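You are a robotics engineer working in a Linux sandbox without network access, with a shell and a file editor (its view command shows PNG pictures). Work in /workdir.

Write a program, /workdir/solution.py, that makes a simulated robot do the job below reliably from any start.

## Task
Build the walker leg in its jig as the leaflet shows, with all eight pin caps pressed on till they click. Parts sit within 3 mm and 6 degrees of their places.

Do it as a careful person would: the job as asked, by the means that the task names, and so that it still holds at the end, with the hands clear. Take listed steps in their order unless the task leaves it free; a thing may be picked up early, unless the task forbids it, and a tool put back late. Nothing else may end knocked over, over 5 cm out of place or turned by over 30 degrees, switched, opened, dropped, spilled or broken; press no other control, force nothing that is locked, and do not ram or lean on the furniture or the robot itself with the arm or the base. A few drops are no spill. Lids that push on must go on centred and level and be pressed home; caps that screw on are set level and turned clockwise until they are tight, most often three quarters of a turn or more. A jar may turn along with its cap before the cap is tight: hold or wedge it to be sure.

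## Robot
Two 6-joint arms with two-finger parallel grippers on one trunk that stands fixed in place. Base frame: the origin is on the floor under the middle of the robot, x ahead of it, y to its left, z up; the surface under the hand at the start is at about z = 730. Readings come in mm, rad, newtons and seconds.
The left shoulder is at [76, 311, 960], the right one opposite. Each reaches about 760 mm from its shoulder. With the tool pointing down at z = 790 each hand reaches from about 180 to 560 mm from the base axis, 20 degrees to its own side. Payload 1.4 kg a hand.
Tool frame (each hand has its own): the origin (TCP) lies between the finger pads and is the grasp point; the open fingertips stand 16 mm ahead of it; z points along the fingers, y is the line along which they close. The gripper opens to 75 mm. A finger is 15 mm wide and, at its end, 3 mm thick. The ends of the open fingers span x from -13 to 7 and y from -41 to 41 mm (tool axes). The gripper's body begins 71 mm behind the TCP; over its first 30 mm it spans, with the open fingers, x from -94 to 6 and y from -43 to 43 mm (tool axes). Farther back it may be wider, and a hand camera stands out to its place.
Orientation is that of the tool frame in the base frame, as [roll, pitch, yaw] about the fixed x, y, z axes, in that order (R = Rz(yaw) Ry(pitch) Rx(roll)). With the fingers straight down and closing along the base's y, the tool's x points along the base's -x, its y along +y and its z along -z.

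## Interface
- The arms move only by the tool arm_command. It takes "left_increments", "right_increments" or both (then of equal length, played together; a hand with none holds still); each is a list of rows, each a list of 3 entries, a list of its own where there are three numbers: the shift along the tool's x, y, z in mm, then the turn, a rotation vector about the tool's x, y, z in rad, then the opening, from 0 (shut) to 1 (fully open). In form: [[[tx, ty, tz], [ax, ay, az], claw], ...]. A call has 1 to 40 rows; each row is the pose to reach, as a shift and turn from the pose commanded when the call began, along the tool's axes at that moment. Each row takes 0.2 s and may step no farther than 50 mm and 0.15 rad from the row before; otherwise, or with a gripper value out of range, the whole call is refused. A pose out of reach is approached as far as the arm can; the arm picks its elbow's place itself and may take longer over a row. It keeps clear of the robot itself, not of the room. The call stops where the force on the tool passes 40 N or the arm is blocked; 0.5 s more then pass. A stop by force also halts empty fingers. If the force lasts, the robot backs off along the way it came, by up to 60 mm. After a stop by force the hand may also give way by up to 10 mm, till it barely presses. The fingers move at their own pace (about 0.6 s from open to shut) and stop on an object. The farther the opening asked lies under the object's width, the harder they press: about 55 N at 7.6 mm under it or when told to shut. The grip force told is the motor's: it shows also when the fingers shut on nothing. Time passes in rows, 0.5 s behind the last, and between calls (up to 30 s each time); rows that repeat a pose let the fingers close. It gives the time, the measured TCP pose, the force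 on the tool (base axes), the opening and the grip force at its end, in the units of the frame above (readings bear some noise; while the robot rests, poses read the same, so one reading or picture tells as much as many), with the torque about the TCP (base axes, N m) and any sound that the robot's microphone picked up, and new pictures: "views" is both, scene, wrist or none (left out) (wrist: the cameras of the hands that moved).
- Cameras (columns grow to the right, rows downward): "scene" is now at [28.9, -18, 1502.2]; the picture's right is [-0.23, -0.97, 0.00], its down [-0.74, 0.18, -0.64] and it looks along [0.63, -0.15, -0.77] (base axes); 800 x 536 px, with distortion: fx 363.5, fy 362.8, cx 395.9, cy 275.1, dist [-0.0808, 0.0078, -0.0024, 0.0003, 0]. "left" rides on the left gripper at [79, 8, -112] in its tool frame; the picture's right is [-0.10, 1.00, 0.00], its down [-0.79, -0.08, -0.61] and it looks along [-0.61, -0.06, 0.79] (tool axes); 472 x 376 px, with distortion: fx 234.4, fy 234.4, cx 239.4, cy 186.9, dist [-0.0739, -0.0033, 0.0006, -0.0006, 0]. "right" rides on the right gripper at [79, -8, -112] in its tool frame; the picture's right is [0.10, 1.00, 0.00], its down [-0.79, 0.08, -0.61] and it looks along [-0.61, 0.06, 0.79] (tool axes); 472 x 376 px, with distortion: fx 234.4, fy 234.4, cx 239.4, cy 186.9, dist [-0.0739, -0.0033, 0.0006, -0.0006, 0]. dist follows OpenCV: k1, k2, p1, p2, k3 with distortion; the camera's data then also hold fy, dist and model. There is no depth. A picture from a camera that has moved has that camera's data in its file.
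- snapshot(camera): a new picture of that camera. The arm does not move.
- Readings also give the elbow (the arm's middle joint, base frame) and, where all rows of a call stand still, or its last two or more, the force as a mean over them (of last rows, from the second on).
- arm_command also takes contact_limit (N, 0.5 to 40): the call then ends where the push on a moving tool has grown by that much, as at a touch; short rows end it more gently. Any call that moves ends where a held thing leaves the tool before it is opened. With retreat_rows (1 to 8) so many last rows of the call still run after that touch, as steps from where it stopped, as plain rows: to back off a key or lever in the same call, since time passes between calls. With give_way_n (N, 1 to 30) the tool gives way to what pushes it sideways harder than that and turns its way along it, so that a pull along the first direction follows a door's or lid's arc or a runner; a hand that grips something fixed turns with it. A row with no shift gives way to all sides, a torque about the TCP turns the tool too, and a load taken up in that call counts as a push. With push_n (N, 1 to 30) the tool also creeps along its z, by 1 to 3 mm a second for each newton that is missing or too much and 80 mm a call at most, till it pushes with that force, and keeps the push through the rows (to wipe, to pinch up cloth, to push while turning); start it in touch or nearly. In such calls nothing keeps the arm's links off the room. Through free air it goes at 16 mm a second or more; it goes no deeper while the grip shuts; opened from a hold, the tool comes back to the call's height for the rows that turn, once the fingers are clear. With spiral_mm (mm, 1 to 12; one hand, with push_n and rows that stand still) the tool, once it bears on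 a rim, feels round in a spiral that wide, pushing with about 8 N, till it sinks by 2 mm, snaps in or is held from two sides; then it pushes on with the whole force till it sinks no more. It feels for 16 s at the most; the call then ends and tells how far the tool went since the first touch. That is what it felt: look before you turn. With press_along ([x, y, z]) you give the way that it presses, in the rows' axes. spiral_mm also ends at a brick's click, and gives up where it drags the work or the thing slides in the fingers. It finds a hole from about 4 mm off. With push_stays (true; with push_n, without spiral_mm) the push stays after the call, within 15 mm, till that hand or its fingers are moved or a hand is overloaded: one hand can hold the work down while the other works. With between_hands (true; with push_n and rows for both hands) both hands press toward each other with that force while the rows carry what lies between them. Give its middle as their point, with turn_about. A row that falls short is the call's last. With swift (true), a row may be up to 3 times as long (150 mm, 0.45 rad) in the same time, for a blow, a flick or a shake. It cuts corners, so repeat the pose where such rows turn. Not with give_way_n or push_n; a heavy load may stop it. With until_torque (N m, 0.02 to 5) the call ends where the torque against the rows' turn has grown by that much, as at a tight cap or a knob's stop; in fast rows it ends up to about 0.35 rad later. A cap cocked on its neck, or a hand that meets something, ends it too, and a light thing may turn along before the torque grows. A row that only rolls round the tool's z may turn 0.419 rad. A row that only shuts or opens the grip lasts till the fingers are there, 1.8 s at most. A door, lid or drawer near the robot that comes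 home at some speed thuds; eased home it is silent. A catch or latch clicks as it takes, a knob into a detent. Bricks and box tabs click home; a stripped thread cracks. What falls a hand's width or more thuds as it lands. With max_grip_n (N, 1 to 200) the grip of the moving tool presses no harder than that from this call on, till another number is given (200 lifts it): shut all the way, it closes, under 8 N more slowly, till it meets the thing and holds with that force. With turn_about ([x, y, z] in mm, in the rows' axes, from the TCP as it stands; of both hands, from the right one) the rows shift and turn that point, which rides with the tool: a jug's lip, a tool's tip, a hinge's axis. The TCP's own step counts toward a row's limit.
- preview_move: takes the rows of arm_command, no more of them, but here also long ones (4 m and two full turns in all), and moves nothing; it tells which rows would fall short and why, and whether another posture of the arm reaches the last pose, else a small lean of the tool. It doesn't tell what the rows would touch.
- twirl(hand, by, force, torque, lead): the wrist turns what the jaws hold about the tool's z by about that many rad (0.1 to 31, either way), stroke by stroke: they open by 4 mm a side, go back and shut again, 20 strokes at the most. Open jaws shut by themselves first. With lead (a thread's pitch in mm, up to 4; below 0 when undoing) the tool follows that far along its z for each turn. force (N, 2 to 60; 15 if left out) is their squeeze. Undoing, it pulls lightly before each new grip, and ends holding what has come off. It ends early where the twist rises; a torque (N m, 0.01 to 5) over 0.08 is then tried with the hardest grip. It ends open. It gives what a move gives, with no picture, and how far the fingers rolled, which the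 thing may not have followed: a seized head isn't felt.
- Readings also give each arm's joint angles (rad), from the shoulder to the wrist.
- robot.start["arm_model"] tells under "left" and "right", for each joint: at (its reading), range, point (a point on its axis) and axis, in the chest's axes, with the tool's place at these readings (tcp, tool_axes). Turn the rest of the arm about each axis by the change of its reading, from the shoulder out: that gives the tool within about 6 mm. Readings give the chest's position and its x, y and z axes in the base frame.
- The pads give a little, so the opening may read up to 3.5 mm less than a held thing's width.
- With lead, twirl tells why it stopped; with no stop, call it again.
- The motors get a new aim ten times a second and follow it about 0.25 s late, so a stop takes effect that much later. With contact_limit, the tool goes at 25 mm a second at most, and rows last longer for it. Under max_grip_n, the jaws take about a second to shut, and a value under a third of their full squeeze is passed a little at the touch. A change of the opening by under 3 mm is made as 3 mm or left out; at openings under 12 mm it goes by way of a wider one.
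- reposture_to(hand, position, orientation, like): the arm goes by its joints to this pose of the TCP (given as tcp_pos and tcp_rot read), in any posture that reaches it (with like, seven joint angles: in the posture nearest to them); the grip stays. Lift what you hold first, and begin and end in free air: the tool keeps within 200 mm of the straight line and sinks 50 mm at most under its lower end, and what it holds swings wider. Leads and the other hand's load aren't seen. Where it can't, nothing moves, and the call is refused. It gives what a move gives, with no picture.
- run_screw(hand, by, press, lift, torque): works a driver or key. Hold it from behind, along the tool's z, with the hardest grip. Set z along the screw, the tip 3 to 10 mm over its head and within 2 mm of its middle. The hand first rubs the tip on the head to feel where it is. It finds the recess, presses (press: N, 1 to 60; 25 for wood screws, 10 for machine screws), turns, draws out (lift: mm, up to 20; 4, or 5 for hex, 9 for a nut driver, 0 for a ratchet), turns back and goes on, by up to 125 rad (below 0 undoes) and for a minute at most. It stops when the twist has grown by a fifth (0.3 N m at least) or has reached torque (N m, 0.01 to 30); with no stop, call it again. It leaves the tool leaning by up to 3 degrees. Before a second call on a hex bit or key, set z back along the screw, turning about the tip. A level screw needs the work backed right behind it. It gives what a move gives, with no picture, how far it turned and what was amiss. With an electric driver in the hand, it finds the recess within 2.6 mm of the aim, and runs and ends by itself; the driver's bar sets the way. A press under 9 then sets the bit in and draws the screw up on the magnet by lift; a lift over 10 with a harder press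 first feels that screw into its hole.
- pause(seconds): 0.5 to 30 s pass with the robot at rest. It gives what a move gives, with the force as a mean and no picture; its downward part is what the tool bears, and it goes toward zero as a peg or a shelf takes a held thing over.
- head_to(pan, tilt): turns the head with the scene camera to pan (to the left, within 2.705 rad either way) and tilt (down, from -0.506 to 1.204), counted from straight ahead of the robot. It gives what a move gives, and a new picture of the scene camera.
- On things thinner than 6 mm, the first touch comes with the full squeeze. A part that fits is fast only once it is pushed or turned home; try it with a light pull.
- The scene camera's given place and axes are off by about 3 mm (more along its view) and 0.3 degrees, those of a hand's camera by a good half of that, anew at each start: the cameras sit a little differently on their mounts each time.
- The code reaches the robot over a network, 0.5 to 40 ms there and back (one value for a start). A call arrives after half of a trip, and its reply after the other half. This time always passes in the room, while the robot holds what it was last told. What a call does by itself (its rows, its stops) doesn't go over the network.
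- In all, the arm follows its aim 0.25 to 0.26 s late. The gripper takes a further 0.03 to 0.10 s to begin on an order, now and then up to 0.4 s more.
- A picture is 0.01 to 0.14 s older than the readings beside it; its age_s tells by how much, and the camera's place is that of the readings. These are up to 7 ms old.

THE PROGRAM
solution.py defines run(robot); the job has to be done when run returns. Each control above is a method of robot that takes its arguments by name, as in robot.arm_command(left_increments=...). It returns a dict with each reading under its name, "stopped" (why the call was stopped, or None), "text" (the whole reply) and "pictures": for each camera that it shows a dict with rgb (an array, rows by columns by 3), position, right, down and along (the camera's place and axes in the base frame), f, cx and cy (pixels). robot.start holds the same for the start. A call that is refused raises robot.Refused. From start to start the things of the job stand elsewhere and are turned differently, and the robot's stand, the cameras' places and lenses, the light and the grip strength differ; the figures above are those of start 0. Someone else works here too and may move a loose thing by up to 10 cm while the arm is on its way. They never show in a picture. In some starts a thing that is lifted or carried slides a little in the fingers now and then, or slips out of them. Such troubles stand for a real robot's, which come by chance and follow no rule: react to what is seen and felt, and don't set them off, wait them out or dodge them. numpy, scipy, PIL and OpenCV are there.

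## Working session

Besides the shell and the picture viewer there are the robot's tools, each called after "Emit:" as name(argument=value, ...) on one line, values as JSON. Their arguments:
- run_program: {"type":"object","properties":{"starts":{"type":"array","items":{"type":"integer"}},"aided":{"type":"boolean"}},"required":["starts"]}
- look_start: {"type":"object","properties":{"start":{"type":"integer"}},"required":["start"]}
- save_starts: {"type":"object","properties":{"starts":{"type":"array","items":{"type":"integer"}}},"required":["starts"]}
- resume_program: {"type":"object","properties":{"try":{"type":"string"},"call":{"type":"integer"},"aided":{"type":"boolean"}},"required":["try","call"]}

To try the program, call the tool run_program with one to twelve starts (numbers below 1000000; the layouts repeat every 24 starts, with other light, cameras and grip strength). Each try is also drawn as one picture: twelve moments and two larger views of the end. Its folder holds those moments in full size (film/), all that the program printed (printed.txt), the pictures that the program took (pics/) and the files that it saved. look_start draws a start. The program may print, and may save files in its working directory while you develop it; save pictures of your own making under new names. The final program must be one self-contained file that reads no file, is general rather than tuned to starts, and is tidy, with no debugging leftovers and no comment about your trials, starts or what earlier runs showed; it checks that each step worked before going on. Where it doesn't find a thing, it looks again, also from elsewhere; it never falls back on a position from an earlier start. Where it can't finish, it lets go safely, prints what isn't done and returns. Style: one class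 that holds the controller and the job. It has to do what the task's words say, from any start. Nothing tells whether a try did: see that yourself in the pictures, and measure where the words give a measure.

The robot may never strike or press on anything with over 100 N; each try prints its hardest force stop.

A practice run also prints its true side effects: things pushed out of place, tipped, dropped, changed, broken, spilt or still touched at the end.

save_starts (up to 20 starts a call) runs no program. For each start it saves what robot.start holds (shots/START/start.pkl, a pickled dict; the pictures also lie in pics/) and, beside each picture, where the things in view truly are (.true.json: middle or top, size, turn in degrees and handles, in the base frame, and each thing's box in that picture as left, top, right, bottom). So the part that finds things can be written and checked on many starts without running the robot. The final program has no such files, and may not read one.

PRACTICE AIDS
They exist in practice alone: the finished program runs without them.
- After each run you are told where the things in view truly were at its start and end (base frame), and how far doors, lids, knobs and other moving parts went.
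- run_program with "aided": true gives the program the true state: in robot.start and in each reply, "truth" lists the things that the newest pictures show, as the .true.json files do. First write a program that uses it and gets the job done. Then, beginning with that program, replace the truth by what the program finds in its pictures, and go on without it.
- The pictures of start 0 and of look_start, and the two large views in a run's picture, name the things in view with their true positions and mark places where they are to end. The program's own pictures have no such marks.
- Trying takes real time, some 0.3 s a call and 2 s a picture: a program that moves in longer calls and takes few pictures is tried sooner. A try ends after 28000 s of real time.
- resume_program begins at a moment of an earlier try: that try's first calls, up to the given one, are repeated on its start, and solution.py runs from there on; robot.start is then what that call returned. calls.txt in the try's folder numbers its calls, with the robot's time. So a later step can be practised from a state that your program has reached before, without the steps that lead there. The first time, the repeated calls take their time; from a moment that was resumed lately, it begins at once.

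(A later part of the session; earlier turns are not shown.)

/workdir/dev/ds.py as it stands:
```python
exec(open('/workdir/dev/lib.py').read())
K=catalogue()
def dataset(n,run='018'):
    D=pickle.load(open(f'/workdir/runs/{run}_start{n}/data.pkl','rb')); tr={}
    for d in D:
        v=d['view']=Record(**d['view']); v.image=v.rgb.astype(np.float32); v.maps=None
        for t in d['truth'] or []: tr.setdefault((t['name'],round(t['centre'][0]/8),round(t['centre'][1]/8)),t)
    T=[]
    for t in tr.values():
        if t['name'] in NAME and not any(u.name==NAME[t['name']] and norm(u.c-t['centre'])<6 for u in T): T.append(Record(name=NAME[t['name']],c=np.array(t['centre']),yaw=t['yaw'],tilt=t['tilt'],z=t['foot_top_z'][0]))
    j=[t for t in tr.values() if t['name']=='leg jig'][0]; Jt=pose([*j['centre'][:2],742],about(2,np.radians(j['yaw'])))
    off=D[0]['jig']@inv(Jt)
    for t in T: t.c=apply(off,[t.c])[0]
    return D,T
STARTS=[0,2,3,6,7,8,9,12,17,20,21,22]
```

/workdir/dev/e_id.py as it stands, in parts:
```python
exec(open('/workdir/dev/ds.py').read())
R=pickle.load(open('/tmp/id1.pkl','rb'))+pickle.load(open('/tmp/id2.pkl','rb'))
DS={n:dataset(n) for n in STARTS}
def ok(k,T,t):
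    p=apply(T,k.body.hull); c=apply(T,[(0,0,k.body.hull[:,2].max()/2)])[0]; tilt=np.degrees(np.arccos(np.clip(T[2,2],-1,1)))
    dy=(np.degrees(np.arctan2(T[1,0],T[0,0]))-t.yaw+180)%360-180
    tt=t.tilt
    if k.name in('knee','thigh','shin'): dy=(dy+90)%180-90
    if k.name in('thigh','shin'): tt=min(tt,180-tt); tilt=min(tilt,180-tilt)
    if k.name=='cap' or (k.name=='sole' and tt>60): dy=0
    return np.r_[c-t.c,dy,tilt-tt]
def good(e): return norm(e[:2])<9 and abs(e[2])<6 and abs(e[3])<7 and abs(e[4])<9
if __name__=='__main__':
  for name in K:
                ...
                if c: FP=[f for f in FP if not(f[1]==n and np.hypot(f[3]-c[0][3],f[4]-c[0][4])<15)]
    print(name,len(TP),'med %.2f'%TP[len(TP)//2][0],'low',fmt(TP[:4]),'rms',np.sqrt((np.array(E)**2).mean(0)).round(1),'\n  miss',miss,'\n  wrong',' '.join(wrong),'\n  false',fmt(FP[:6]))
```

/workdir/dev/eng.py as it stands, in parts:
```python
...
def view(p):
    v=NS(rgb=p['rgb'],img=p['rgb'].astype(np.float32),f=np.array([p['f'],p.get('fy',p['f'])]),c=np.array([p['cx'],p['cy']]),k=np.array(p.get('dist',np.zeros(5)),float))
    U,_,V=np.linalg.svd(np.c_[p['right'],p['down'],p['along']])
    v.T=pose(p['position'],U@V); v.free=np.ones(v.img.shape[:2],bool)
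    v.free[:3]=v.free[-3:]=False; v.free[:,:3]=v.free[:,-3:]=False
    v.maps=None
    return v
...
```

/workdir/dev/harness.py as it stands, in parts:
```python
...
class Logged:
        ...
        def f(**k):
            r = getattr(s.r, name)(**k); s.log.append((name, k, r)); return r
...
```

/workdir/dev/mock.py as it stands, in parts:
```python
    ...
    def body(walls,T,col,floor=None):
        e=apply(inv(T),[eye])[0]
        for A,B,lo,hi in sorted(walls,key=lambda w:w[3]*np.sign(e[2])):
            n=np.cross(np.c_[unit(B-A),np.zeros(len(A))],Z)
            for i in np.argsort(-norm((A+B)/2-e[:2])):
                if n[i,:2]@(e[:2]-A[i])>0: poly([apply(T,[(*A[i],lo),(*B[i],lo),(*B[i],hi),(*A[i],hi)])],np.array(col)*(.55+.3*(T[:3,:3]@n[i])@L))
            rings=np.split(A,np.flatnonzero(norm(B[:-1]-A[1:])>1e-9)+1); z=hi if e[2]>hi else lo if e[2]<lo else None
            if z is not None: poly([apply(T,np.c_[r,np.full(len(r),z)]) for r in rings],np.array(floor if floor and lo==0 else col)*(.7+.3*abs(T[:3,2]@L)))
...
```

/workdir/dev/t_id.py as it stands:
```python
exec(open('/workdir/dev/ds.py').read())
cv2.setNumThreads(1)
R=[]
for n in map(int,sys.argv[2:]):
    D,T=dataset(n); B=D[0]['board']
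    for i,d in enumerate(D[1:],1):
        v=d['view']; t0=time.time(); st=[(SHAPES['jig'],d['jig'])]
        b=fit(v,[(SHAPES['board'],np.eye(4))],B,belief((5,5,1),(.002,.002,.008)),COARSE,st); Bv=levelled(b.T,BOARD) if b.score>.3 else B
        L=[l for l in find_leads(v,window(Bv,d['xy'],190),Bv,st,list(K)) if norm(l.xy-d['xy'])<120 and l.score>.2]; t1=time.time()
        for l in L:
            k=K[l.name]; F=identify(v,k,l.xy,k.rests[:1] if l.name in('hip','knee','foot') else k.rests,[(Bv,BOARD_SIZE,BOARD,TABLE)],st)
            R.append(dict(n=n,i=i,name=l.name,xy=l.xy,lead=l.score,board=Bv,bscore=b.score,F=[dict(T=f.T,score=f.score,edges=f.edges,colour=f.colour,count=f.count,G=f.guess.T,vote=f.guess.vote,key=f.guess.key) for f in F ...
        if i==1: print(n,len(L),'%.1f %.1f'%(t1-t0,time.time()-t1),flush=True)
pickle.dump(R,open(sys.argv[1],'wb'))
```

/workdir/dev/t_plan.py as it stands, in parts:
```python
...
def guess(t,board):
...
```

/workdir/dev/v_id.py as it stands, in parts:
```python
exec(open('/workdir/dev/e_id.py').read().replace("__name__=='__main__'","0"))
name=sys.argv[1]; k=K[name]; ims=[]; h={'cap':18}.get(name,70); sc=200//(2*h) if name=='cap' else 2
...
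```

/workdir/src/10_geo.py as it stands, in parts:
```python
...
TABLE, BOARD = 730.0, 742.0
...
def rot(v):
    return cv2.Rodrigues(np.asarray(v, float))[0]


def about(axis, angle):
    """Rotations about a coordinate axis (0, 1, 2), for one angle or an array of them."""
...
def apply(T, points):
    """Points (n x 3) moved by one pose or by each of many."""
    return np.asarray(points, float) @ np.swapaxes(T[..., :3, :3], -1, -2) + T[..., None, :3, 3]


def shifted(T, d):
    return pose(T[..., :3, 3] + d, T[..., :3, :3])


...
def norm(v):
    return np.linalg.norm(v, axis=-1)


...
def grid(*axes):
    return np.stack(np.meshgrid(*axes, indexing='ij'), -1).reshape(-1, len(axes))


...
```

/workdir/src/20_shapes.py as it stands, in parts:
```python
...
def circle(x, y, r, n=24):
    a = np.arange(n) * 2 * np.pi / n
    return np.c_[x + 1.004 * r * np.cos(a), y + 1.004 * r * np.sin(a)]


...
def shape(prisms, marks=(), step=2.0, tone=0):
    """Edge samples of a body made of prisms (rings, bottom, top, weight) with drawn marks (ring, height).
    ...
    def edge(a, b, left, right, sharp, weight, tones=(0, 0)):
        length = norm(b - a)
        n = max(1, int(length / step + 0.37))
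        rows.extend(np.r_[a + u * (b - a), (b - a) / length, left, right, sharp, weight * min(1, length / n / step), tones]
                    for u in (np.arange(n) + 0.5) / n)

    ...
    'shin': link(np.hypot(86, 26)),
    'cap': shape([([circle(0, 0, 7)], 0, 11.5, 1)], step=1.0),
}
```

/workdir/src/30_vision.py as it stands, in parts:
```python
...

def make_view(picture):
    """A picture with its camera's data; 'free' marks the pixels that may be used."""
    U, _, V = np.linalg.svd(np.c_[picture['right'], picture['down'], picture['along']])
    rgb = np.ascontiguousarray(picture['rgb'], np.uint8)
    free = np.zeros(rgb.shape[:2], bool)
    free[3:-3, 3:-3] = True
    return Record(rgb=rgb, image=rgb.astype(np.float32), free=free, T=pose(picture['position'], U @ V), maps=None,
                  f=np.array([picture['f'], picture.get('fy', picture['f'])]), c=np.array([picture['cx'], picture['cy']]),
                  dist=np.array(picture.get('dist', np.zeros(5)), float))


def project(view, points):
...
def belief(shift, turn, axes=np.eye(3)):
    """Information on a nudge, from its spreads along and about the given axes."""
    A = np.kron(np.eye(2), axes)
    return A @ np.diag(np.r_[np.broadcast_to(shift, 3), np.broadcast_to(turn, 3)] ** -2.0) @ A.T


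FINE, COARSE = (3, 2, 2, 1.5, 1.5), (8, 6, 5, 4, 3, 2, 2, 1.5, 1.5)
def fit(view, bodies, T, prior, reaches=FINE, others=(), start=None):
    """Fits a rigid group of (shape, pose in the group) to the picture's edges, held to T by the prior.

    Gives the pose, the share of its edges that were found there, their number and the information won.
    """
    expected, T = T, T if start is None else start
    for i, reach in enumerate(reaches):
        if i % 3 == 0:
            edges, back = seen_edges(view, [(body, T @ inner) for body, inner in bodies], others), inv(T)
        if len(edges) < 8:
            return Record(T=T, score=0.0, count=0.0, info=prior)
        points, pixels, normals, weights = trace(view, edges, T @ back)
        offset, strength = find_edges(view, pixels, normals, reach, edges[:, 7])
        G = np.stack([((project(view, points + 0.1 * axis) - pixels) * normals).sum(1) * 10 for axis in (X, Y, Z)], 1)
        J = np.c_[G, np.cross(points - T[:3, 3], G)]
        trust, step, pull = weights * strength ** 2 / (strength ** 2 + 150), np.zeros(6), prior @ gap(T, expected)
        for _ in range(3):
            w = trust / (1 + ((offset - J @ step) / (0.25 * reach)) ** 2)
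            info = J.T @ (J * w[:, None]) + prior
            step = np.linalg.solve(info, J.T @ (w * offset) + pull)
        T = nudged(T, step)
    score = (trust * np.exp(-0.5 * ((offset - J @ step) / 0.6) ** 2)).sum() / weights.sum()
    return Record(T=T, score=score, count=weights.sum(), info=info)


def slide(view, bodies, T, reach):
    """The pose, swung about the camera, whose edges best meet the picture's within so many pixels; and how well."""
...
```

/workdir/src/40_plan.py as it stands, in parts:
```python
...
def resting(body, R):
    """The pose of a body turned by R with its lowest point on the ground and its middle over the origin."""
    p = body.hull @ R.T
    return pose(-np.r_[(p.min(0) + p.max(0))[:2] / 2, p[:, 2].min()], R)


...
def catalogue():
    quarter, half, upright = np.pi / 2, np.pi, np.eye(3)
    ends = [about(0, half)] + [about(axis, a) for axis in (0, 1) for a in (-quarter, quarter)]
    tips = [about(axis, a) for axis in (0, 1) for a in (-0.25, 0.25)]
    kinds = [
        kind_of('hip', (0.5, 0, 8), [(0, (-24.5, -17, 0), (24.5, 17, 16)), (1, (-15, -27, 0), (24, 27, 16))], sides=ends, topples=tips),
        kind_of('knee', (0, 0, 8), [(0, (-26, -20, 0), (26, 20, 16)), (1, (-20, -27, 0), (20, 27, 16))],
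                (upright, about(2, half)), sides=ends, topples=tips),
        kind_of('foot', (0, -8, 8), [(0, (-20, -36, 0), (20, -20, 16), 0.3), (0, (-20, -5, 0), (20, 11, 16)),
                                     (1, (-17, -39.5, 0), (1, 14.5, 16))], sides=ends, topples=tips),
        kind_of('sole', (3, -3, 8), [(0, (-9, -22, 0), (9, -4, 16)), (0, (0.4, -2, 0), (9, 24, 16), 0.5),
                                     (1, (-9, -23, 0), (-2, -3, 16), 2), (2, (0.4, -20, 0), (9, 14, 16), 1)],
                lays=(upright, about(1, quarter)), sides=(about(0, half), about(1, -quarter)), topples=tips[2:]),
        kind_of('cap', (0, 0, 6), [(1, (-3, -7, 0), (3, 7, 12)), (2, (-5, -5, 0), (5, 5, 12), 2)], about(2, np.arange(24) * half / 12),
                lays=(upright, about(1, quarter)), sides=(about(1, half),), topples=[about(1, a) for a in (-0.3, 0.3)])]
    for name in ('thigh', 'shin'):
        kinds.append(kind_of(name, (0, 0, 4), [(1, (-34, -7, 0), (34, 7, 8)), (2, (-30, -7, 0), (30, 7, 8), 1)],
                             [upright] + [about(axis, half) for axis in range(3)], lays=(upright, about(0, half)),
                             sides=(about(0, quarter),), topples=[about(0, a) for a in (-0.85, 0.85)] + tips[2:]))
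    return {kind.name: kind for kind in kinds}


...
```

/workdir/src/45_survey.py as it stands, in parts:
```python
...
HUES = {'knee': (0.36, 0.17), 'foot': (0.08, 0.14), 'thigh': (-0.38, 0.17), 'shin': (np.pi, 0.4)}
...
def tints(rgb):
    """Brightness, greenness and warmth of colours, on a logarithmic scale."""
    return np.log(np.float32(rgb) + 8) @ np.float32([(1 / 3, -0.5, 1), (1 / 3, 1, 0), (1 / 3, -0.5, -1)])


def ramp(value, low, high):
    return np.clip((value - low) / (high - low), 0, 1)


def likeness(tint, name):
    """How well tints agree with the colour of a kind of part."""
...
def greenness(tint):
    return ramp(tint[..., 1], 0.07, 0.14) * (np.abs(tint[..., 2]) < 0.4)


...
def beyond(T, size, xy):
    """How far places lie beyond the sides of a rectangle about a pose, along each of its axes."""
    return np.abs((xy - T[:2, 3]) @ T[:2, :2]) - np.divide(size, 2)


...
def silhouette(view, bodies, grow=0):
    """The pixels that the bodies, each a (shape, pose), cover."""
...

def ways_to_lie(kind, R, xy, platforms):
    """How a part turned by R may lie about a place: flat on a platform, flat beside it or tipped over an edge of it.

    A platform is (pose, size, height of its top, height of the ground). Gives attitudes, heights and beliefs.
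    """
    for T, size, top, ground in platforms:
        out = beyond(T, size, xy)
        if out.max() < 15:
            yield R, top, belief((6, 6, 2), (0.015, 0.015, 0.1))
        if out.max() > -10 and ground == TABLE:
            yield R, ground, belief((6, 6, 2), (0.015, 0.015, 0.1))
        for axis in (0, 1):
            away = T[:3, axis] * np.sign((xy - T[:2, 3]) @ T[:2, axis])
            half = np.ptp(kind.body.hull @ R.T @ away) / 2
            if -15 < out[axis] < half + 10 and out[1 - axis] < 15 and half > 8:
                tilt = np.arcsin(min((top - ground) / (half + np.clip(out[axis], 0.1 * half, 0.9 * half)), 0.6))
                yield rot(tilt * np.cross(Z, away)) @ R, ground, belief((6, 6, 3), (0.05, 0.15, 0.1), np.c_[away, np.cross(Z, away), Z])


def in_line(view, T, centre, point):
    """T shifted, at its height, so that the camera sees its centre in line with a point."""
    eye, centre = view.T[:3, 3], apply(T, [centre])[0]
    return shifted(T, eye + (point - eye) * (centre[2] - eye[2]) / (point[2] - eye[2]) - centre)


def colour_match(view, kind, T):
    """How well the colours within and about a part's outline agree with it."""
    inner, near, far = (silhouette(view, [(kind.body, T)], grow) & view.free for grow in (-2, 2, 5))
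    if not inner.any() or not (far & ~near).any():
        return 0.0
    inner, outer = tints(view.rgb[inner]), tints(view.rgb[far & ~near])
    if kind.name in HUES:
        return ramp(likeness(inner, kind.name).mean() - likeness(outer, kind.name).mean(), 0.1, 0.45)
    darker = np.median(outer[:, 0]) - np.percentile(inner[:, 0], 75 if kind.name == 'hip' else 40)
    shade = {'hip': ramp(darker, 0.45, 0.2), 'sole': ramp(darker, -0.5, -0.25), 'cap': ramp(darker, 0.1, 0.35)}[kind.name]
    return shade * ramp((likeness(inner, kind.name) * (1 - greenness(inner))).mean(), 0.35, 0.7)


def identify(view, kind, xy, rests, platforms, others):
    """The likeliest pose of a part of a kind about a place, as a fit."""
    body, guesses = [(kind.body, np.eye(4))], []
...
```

View /tmp/m1.png

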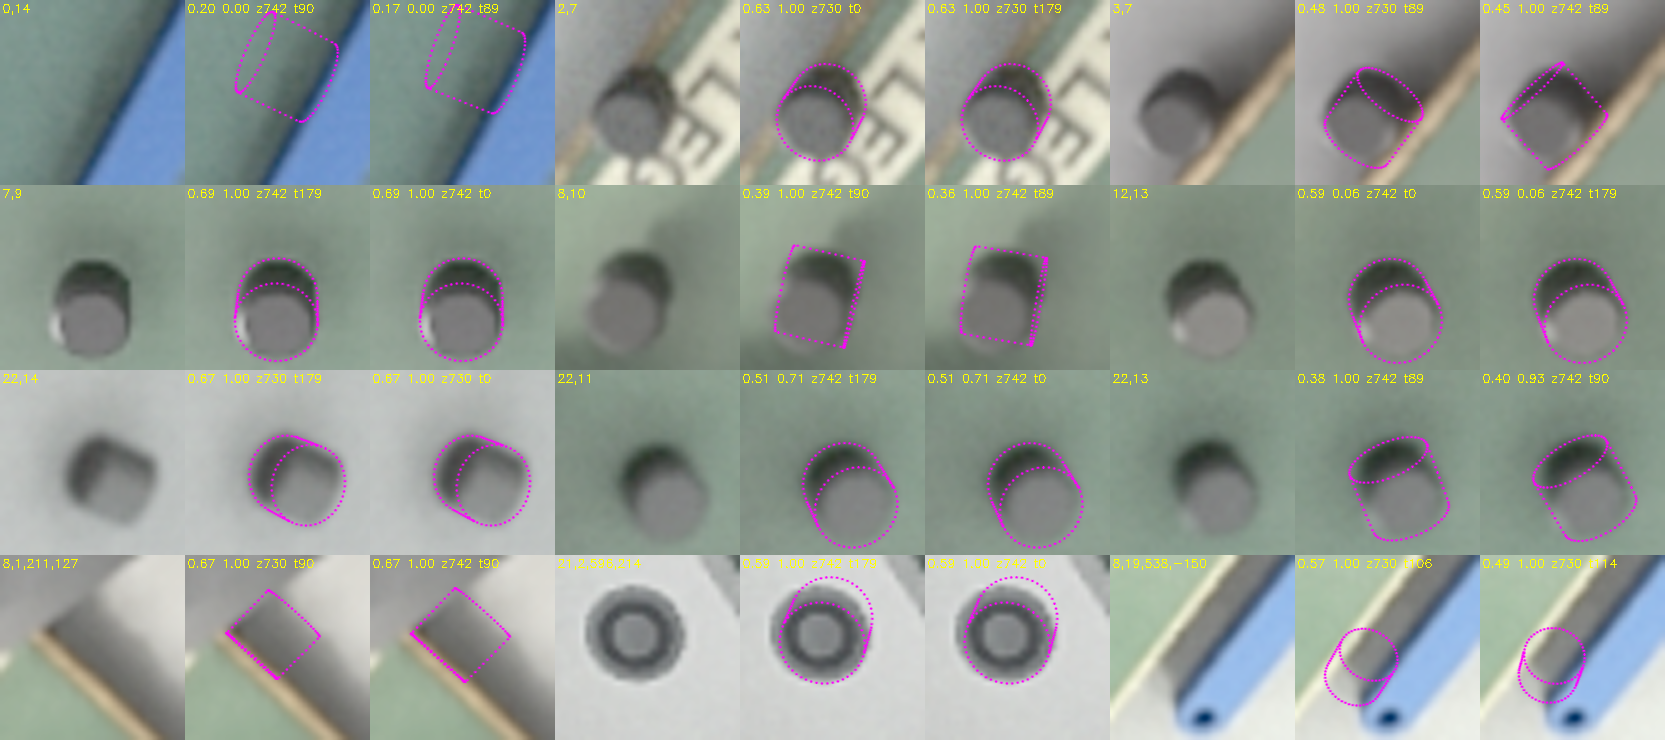

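View /tmp/m.png

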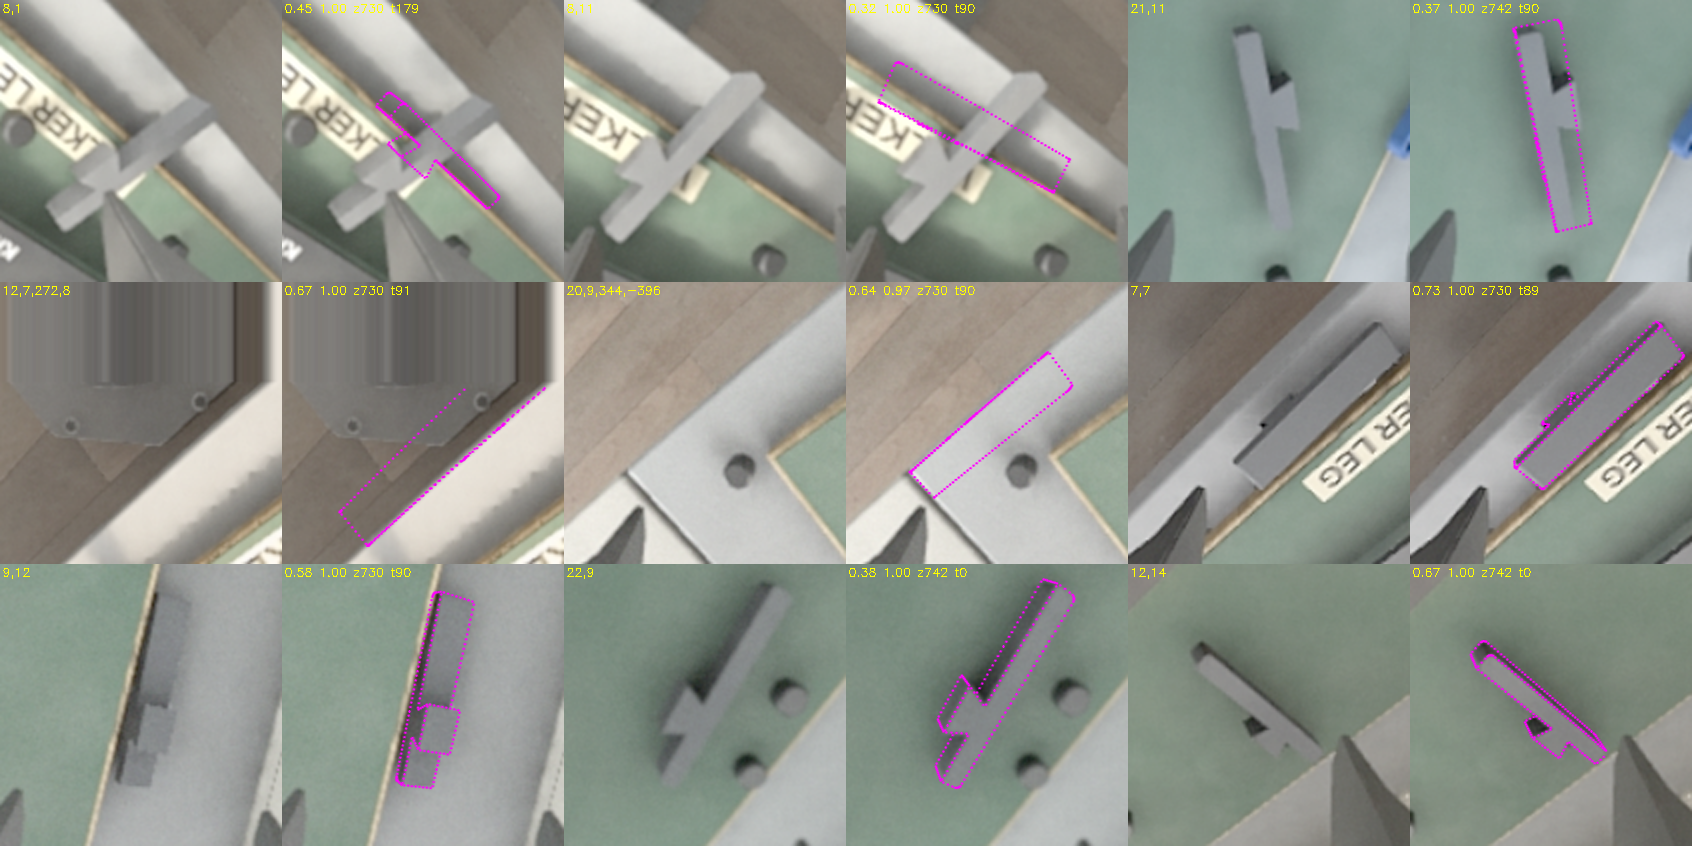

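```bash
cd /workdir && python3 - <<'E'
p='/workdir/src/30_vision.py'; s=open(p).read()
s=s.replace('''    return Record(rgb=rgb, image=rgb.astype(np.float32), free=free,''','''    return Record(rgb=rgb, image=heightened(rgb), free=free,''')
s=s.replace('''def make_view(picture):''','''def heightened(rgb):
    """The picture with more contrast between grey and green, for dark parts differ from the board in little else."""
    green = cv2.GaussianBlur(np.float32(rgb) @ np.float32([-0.5, 1, -0.5]), (0, 0), 0.6)
    return rgb + np.clip(green, -6, 26)[..., None] * np.float32([-0.6, 1.2, -0.6])


def make_view(picture):''')
s=s.replace('''    score = (trust * np.exp(-0.5 * ((offset - J @ step) / 0.6) ** 2)).sum() / weights.sum()
    return Record(T=T, score=score, count=weights.sum(), info=info)''','''    hits = trust * np.exp(-0.5 * ((offset - J @ step) / 0.6) ** 2)
    outward = normals * np.sign((normals * (pixels - pixels.mean(0))).sum(1))[:, None]
    side = np.round(np.arctan2(outward[:, 1], outward[:, 0]) * 3 / np.pi).astype(int) % 6
    evenly = 1 / (np.bincount(side, weights)[side] + 4)
    return Record(T=T, score=hits.sum() / weights.sum(), all_round=hits @ evenly / (weights @ evenly), count=weights.sum(), info=info)''')
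s=s.replace("return Record(T=T, score=0.0, count=0.0, info=prior)","return Record(T=T, score=0.0, all_round=0.0, count=0.0, info=prior)")
open(p,'w').write(s)
p='/workdir/src/20_shapes.py'; s=open(p).read()
s=s.replace("shape([([circle(0, 0, 7)], 0, 11.5, 1)], step=1.0)","shape([([circle(0, 0, 6.8)], 0, 11.3, 1)], step=1.0)")
open(p,'w').write(s)
p='/workdir/src/40_plan.py'; s=open(p).read()
s=s.replace("sides=(about(0, half), about(1, -quarter)), topples=tips[2:]","sides=(about(0, half), about(0, -0.21) @ about(1, -quarter)), topples=tips[2:]")
s=s.replace("lays=(upright, about(1, quarter)), sides=(about(1, half),), topples","lays=(upright, about(1, quarter)), topples")
s=s.replace("lays=(upright, about(0, half)),\n                             sides=(about(0, quarter),),","\n                             sides=(about(0, quarter),),")
open(p,'w').write(s)
p='/workdir/src/45_survey.py'; s=open(p).read()
a=s.index("def ways_to_lie")
s=s[:a]+'''def ways_to_lie(kind, R, xy, platforms):
    """How a part turned by R may lie about a place: flat on a platform, flat beside it or tipped over an edge of it.

    A platform is (pose, size, height of its top, height of the ground). Gives attitudes, heights and beliefs.
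    """
    for T, size, top, ground in platforms:
        out = beyond(T, size, xy)
        if out.max() < 15:
            yield R, top, belief((6, 6, 1.5), (0.015, 0.015, 0.1))
        if out.max() > -10 and ground == TABLE:
            yield R, ground, belief((6, 6, 1.5), (0.015, 0.015, 0.1))
        for axis in (0, 1):
            away = T[:3, axis] * np.sign((xy - T[:2, 3]) @ T[:2, axis])
            half = np.ptp(kind.body.hull @ R.T @ away) / 2
            if -15 < out[axis] < half + 10 and out[1 - axis] < 15 and half > 10:
                tilt = np.arcsin(min((top - ground) / (half + np.clip(out[axis], 0.1 * half, 0.9 * half)), 0.6))
                yield rot(tilt * np.cross(Z, away)) @ R, ground, belief((6, 6, 2.5), (0.05, 0.12, 0.1), np.c_[away, np.cross(Z, away), Z])


def misfit(kind, T, platforms):
    """By how many mm a part in a pose would sink into a platform or have its weight on the wrong side of an edge."""
    points, centre = apply(T, kind.body.hull), apply(T, [kind.centre])[0]
    lowest, worst = points[:, 2].min(), 0.0
    for P, size, top, ground in platforms:
        out = beyond(P, size, centre[:2]).max()
        if abs(lowest - top) < 5:
            worst = max(worst, out)
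        elif lowest < top:
            worst = max(worst, -out, np.minimum(top - points[:, 2] - 1.5, -beyond(P, size, points[:, :2]).max(1)).max())
    return worst


def in_line(view, T, centre, point):
    """T shifted, at its height, so that the camera sees its centre in line with a point."""
    eye, centre = view.T[:3, 3], apply(T, [centre])[0]
    return shifted(T, eye + (point - eye) * (centre[2] - eye[2]) / (point[2] - eye[2]) - centre)


def board_tint(view, pixel):
    """The tint of the board near a pixel."""
    tint = tints(view.rgb[::4, ::4])
    far = norm(grid(*[np.arange(0, n, 4) for n in view.free.shape])[:, ::-1] - pixel).reshape(tint.shape[:2])
    weights = greenness(tint) * (norm(tint[..., 1:]) < 0.45) / (far + 20) ** 3 + 1e-12
    return np.tensordot(weights, tint, 2) / weights.sum()


def colour_match(view, kind, T):
    """How well the colours within and about a part's outline agree with it."""
    inner, near, far = (silhouette(view, [(kind.body, T)], grow) & view.free for grow in (-2, 2, 5))
    if not inner.any() or not (far & ~near).any():
        return 0.0
    inner, outer = tints(view.rgb[inner]), tints(view.rgb[far & ~near])
    if kind.name in HUES:
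        return ramp(likeness(inner, kind.name).mean() - likeness(outer, kind.name).mean(), 0.1, 0.45)
    lighter, greener, warmer = (inner - board_tint(view, project(view, T[:3, 3]))).T
    view.stats = [*np.percentile(lighter, (10, 50, 90)), *np.percentile(greener, (50, 85)), *np.percentile(warmer, (15, 50, 85)), np.median(outer[:, 0]) - np.percentile(inner[:, 0], 15)]
    return 1.0


def appraise(view, kind, T, prior, platforms, others, reaches=(4, 3) + FINE):
    """Fits a part near a pose; the fit's merit tells how well edges, colours and support agree."""
    found = fit(view, [(kind.body, np.eye(4))], T, prior, reaches, others)
    found.colour, found.misfit = colour_match(view, kind, found.T), misfit(kind, found.T, platforms)
    found.stats = getattr(view, 'stats', None)
    found.merit = (found.score + found.all_round) / 2 * found.colour - 0.03 * max(found.misfit - 1.5, 0)
    return found


def identify(view, kind, xy, rests, platforms, others):
    """The ways in which a part of a kind may lie about a place, as fits, the likeliest first."""
    fits = []
    for number, rest in enumerate(rests):
        alike = (kind.symmetries[:, :3, :3] @ rest[2, :3] @ rest[2, :3] > 0.999).sum()
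        families = {}
        for yaw in np.arange(0, 2 * np.pi / alike - 1e-6, min(5 / kind.radius, 0.2)):
            for R, level, prior in ways_to_lie(kind, about(2, yaw) @ rest[:3, :3], xy, platforms):
                T = in_line(view, shifted(resting(kind.body, R), (*xy, level)), kind.centre, np.r_[xy, BOARD + 7])
                swung, vote = slide(view, [(kind.body, np.eye(4))], T, 7 if kind.name == 'cap' else 20)
                T = in_line(view, T, kind.centre, apply(swung, [kind.centre])[0])
                families.setdefault((level, R[2] @ rest[2, :3] > 0.999), []).append((vote - 0.01 * misfit(kind, T, platforms), T, prior))
        for key, family in families.items():
            for vote, T, prior in sorted(family, key=lambda guess: -guess[0])[:3]:
                fits.append(appraise(view, kind, T, prior, platforms, others))
                fits[-1].merit -= 0.06 * (number > 0)
                fits[-1].prior, fits[-1].key, fits[-1].rest = prior, key, number
    return sorted(fits, key=lambda found: -found.merit)
'''
open(p,'w').write(s)
p='/workdir/dev/ds.py'; s=open(p).read(); s=s.replace("v.image=v.rgb.astype(np.float32)","v.image=heightened(v.rgb)"); open(p,'w').write(s)
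p='/workdir/dev/t_id.py'; s=open(p).read()
s=s.replace("dict(T=f.T,score=f.score,edges=f.edges,colour=f.colour,count=f.count,G=f.guess.T,vote=f.guess.vote,key=f.guess.key)","dict(T=f.T,score=f.merit,edges=f.score,ar=f.all_round,colour=f.colour,count=f.count,key=f.key,rest=f.rest,stats=f.stats,misfit=f.misfit)")
s=s.replace("if norm(l.xy-d['xy'])<120 and l.score>.2]","if norm(l.xy-d['xy'])<100 and l.score>.25]").replace("if i==1: print","if 0: print")
open(p,'w').write(s)
p='/workdir/dev/e_id.py'; s=open(p).read(); s=s.replace("' '.join(wrong)","len(wrong),' '.join(wrong[:12])"); open(p,'w').write(s)
E
cat > dev/id.sh <<'E'
export OMP_NUM_THREADS=1 OPENBLAS_NUM_THREADS=1; cd /workdir; python3 dev/t_id.py /tmp/id1.pkl 0 2 3 6 7 8 & python3 dev/t_id.py /tmp/id2.pkl 9 12 17 20 21 22; wait; python3 dev/e_id.py
E
time bash dev/id.sh
```

```text
hip 13 med 0.79 low 0.67/17/6 0.76/9/13 0.78/0/9 0.78/7/2 rms [0.5 1.2 1.  0.4 0.4] 
  miss [] 
  wrong 0  
  false 0.46/12/7/338/2 0.46/2/6/363/-9 0.44/12/7/324/-18 0.44/6/11/338/-62 0.36/12/8/305/-275 0.36/6/10/338/-40
knee 13 med 0.77 low 0.68/3/2 0.69/8/4 0.7/2/2 0.7/8/6 rms [1.  1.  0.8 0.3 0.4] 
  miss [] 
  wrong 0  
  false 0.45/8/6/411/498 0.38/6/6/513/408 0.38/6/5/518/404 0.33/8/4/419/499 0.11/8/7/317/405 0.1/2/6/371/73
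foot 14 med 0.77 low 0.65/20/2 0.66/17/5 0.68/22/16 0.74/0/2 rms [0.6 0.7 0.8 0.3 0.5] 
  miss [] 
  wrong 0  
  false 
sole 18 med 0.57 low 0.39/22/9 0.48/9/12 0.48/17/4 0.49/3/16 rms [0.4 0.7 0.5 0.5 0.3] 
  miss [] 
  wrong 1 (8,1 0.33 [ -8 -24   1  13  90]) 
  false 0.59/9/6/278/-100 0.59/8/19/534/-142 0.59/6/10/336/-12 0.57/20/9/372/-410 0.56/21/6/290/192 0.55/8/18/536/-144
cap 121 med 0.64 low 0.39/22/13 0.46/3/7 0.46/22/9 0.47/8/10 rms [0.8 0.8 0.5 0.  0.2] 
  miss [(7, 9), (8, 1), (22, 11), (22, 12), (22, 13)] 
  wrong 2 (3,9 0.43 [ 0 11  1  0 90]) (22,14 0.70 [  0  -2  -1   0 -86]) 
  false 0.61/0/3/459/156 0.58/20/4/508/190 0.57/0/9/328/82 0.56/22/1/520/70 0.55/21/2/596/214 0.55/20/3/507/187
thigh 27 med 0.71 low 0.48/17/8 0.57/22/15 0.58/17/1 0.6/8/5 rms [0.7 0.9 1.3 0.4 0.5] 
  miss [] 
  wrong 0  
  false 0.14/21/5/445/285 0.08/17/10/342/12
shin 29 med 0.72 low 0.55/22/7 0.6/0/16 0.6/17/9 0.6/20/6 rms [0.8 1.  0.6 0.3 0.8] 
  miss [] 
  wrong 0  
  false 0.25/9/6/276/-36 0.18/17/13/596/-212 0.08/7/13/510/-255
real	3m57.452s
user	7m4.869s
sys	0m2.550s
```

```bash
cd /workdir && ls -la /tmp/id1.pkl /tmp/id2.pkl && cat > dev/s_id.py <<'E'
exec(open('/workdir/dev/e_id.py').read().replace("__name__=='__main__'","0"))
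print('lighter 10,50,90 | greener 50,85 | warmer 15,50,85 | outer-inner15 | edges allround lead')
for name in ('hip','sole','cap'):
    k=K[name]; A=[];F=[]
    for r in R:
        if r['name']!=name or not r['F'] or r['F'][0]['stats'] is None: continue
        f=r['F'][0]; D,T=DS[r['n']]; row=[*f['stats'],f['edges'],f['ar'],r['lead']]
        es=[ok(k,f['T'],t) for t in T if t.name==name]
        if any(good(e) for e in es): A.append(row)
        elif f['score']>.42 and not any(norm(e[:2])<14 for e in es): F.append((f['score'],r['n'],r['i'],row))
    A=np.array(A); print(name,len(A),len(F))
    for q in (0,5,50,95,100): print(' %3d'%q,np.percentile(A,q,0))
    for s,n,i,row in sorted(F,key=lambda x:-x[0])[:(14 if name=='sole' else 5)]: print('  F %.2f %d,%d'%(s,n,i),np.array(row))
E
python3 dev/s_id.py
```

```text
-rw-r--r-- 1 agent agent 2988233 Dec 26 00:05 /tmp/id1.pkl
-rw-r--r-- 1 agent agent 2330030 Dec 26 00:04 /tmp/id2.pkl
lighter 10,50,90 | greener 50,85 | warmer 15,50,85 | outer-inner15 | edges allround lead
hip 16 4
   0 [ 0.01  0.58  0.76 -0.19 -0.16 -0.13 -0.13 -0.02 -0.99  0.67  0.68  0.5 ]
   5 [ 0.07  0.61  0.77 -0.16 -0.15  0.01  0.02  0.05 -0.85  0.72  0.71  0.58]
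  50 [ 0.41  0.81  0.91 -0.15 -0.14  0.07  0.08  0.09 -0.58  0.81  0.81  0.84]
  95 [ 0.6   0.95  1.04 -0.14 -0.12  0.09  0.12  0.14 -0.18  0.89  0.89  0.91]
 100 [ 0.61  0.97  1.06 -0.14 -0.12  0.11  0.2   0.27 -0.11  0.91  0.89  0.93]
  F 0.46 12,7 [-0.3   0.55  0.83 -0.14 -0.09 -0.06 -0.02  0.07  0.47  0.47  0.45  0.37]
  F 0.46 2,6 [-0.01  0.45  0.81 -0.14 -0.09 -0.03  0.02  0.15  0.04  0.49  0.42  0.51]
  F 0.44 12,7 [-0.33  0.4   0.84 -0.14 -0.1  -0.06 -0.02  0.08  0.5   0.46  0.43  0.31]
  F 0.44 6,11 [-0.15  0.4   0.91 -0.13 -0.09 -0.02  0.02  0.17  0.23  0.51  0.37  0.34]
sole 29 38
   0 [-1.12 -0.23 -0.09 -0.17 -0.16 -0.05 -0.04 -0.03 -0.44  0.41  0.36  0.33]
   5 [-1.04 -0.08 -0.   -0.17 -0.16 -0.04 -0.03 -0.01 -0.35  0.48  0.44  0.38]
  50 [-0.55  0.23  0.28 -0.16 -0.14 -0.03 -0.02  0.01  0.41  0.58  0.58  0.82]
  95 [ 0.14  0.52  0.56 -0.15 -0.11 -0.01 -0.    0.04  1.26  0.76  0.73  0.99]
 100 [ 0.35  0.53  0.57 -0.15 -0.09 -0.01  0.    0.09  1.56  0.8   0.74  1.  ]
  F 0.59 8,19 [-0.94 -0.49  0.1  -0.2  -0.14 -0.82 -0.25  0.08  0.89  0.61  0.58  0.35]
  F 0.59 6,10 [ 0.1   0.55  0.94 -0.1  -0.    0.01  0.1   0.16 -0.02  0.66  0.52  0.34]
  F 0.59 9,6 [-0.19  0.58  0.93 -0.1  -0.09  0.09  0.14  0.17  0.25  0.62  0.55  0.44]
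  F 0.57 20,9 [ 0.47  0.49  0.52 -0.15 -0.15 -0.    0.01  0.01 -0.01  0.65  0.5   0.34]
  F 0.56 21,6 [-0.5  -0.32 -0.26 -0.17 -0.15  0.17  0.2   0.24  0.7   0.73  0.5   0.54]
  F 0.55 8,18 [-1.01 -0.11  0.03 -0.19 -0.15 -1.12 -0.97 -0.82  0.79  0.63  0.47  0.35]
  F 0.55 8,13 [ 0.34  0.45  0.49 -0.15 -0.14 -0.01 -0.    0.   -0.63  0.66  0.44  0.33]
  F 0.54 6,10 [ 0.07  0.71  0.93 -0.11 -0.09  0.08  0.13  0.17 -0.04  0.57  0.51  0.29]
  F 0.53 8,12 [ 0.34  0.5   0.56 -0.15 -0.14 -0.01 -0.    0.   -0.46  0.55  0.51  0.33]
  F 0.53 8,10 [-0.61  0.7   0.76 -0.14 -0.1  -0.01 -0.01  0.02  0.66  0.6   0.58  0.37]
  F 0.52 9,5 [-0.4   0.54  0.87 -0.11 -0.09  0.07  0.12  0.16  0.3   0.55  0.48  0.47]
  F 0.51 21,5 [ 0.2   0.33  0.36 -0.15 -0.15 -0.02 -0.01  0.   -0.28  0.62  0.4   0.4 ]
  F 0.51 0,14 [-0.3  -0.23 -0.05 -0.16 -0.12  0.    0.02  0.04  0.1   0.49  0.52  0.68]
  F 0.49 8,9 [ 0.18  0.28  0.44 -0.18 -0.17 -0.02 -0.01  0.01 -0.26  0.61  0.37  0.45]
cap 161 56
   0 [-1.77 -0.69 -0.59 -0.17 -0.16 -0.15 -0.02  0.01  0.24  0.39  0.39  0.34]
   5 [-1.62 -0.56 -0.45 -0.17 -0.15 -0.04 -0.    0.02  0.6   0.53  0.49  0.68]
  50 [-1.26 -0.33 -0.23 -0.15 -0.08 -0.    0.02  0.05  1.2   0.65  0.65  1.07]
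  95 [-0.75 -0.03  0.15 -0.13 -0.01  0.02  0.04  0.11  1.71  0.78  0.79  1.11]
 100 [-0.27  0.14  0.27 -0.13  0.01  0.04  0.07  0.38  2.12  0.83  0.84  1.14]
  F 0.77 7,13 [-1.03 -0.51 -0.25 -0.15 -0.1  -0.01  0.02  0.04  0.95  0.77  0.77  0.91]
  F 0.76 7,14 [-1.4  -0.21 -0.14 -0.15 -0.09  0.02  0.02  0.04  1.26  0.75  0.77  1.09]
  F 0.74 8,16 [-1.42 -0.38 -0.34 -0.15 -0.04 -0.02  0.01  0.02  1.35  0.73  0.75  1.09]
  F 0.70 3,11 [-1.43 -0.42 -0.38 -0.16 -0.09 -0.03  0.01  0.03  1.28  0.69  0.71  1.08]
  F 0.70 21,9 [-1.12 -0.47 -0.27 -0.15 -0.09 -0.    0.02  0.04  0.97  0.7   0.69  1.01]
```

```bash
cd /workdir && ls && wc -l src/*.py dev/*.py && cat build.sh
```

```text
build.sh
crop.py
dev
mont.py
pics
runs
shots
show_truth.py
solution.py
src
src_old_ctx3
start0
tab.py
   206 src/10_geo.py
    93 src/20_shapes.py
   197 src/30_vision.py
   158 src/40_plan.py
   231 src/45_survey.py
    17 src/55_entry.py
   132 src/60_arms.py
    89 src/70_seeing.py
    94 src/80_planning.py
    71 src/90_steps.py
   101 dev/act0.py
    84 dev/base.py
    55 dev/bund.py
     9 dev/calls.py
   129 dev/ctl0.py
    15 dev/ds.py
    17 dev/e1.py
    36 dev/e2.py
    32 dev/e3.py
    31 dev/e4.py
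    32 dev/e5.py
    34 dev/e_id.py
   168 dev/eng.py
    23 dev/fr.py
    26 dev/harness.py
    41 dev/kin.py
    27 dev/kin2.py
    12 dev/kin3.py
     7 dev/lib.py
     4 dev/m.py
    90 dev/mock.py
    92 dev/plan0.py
    12 dev/plot.py
    17 dev/rect.py
    21 dev/rv.py
    13 dev/s_id.py
    32 dev/shapes.py
    20 dev/sheet.py
    12 dev/stiff.py
    16 dev/t_head.py
    14 dev/t_id.py
    41 dev/t_plan.py
    11 dev/t_sole.py
    20 dev/t_survey.py
    14 dev/v_id.py
    21 dev/x1.py
    44 dev/x2.py
    25 dev/x3.py
    26 dev/x4.py
  2712 total
#!/bin/bash
cd /workdir; cat src/[0-9]*.py "$@" > solution.py; python3 -c "import ast;ast.parse(open('solution.py').read())"
```

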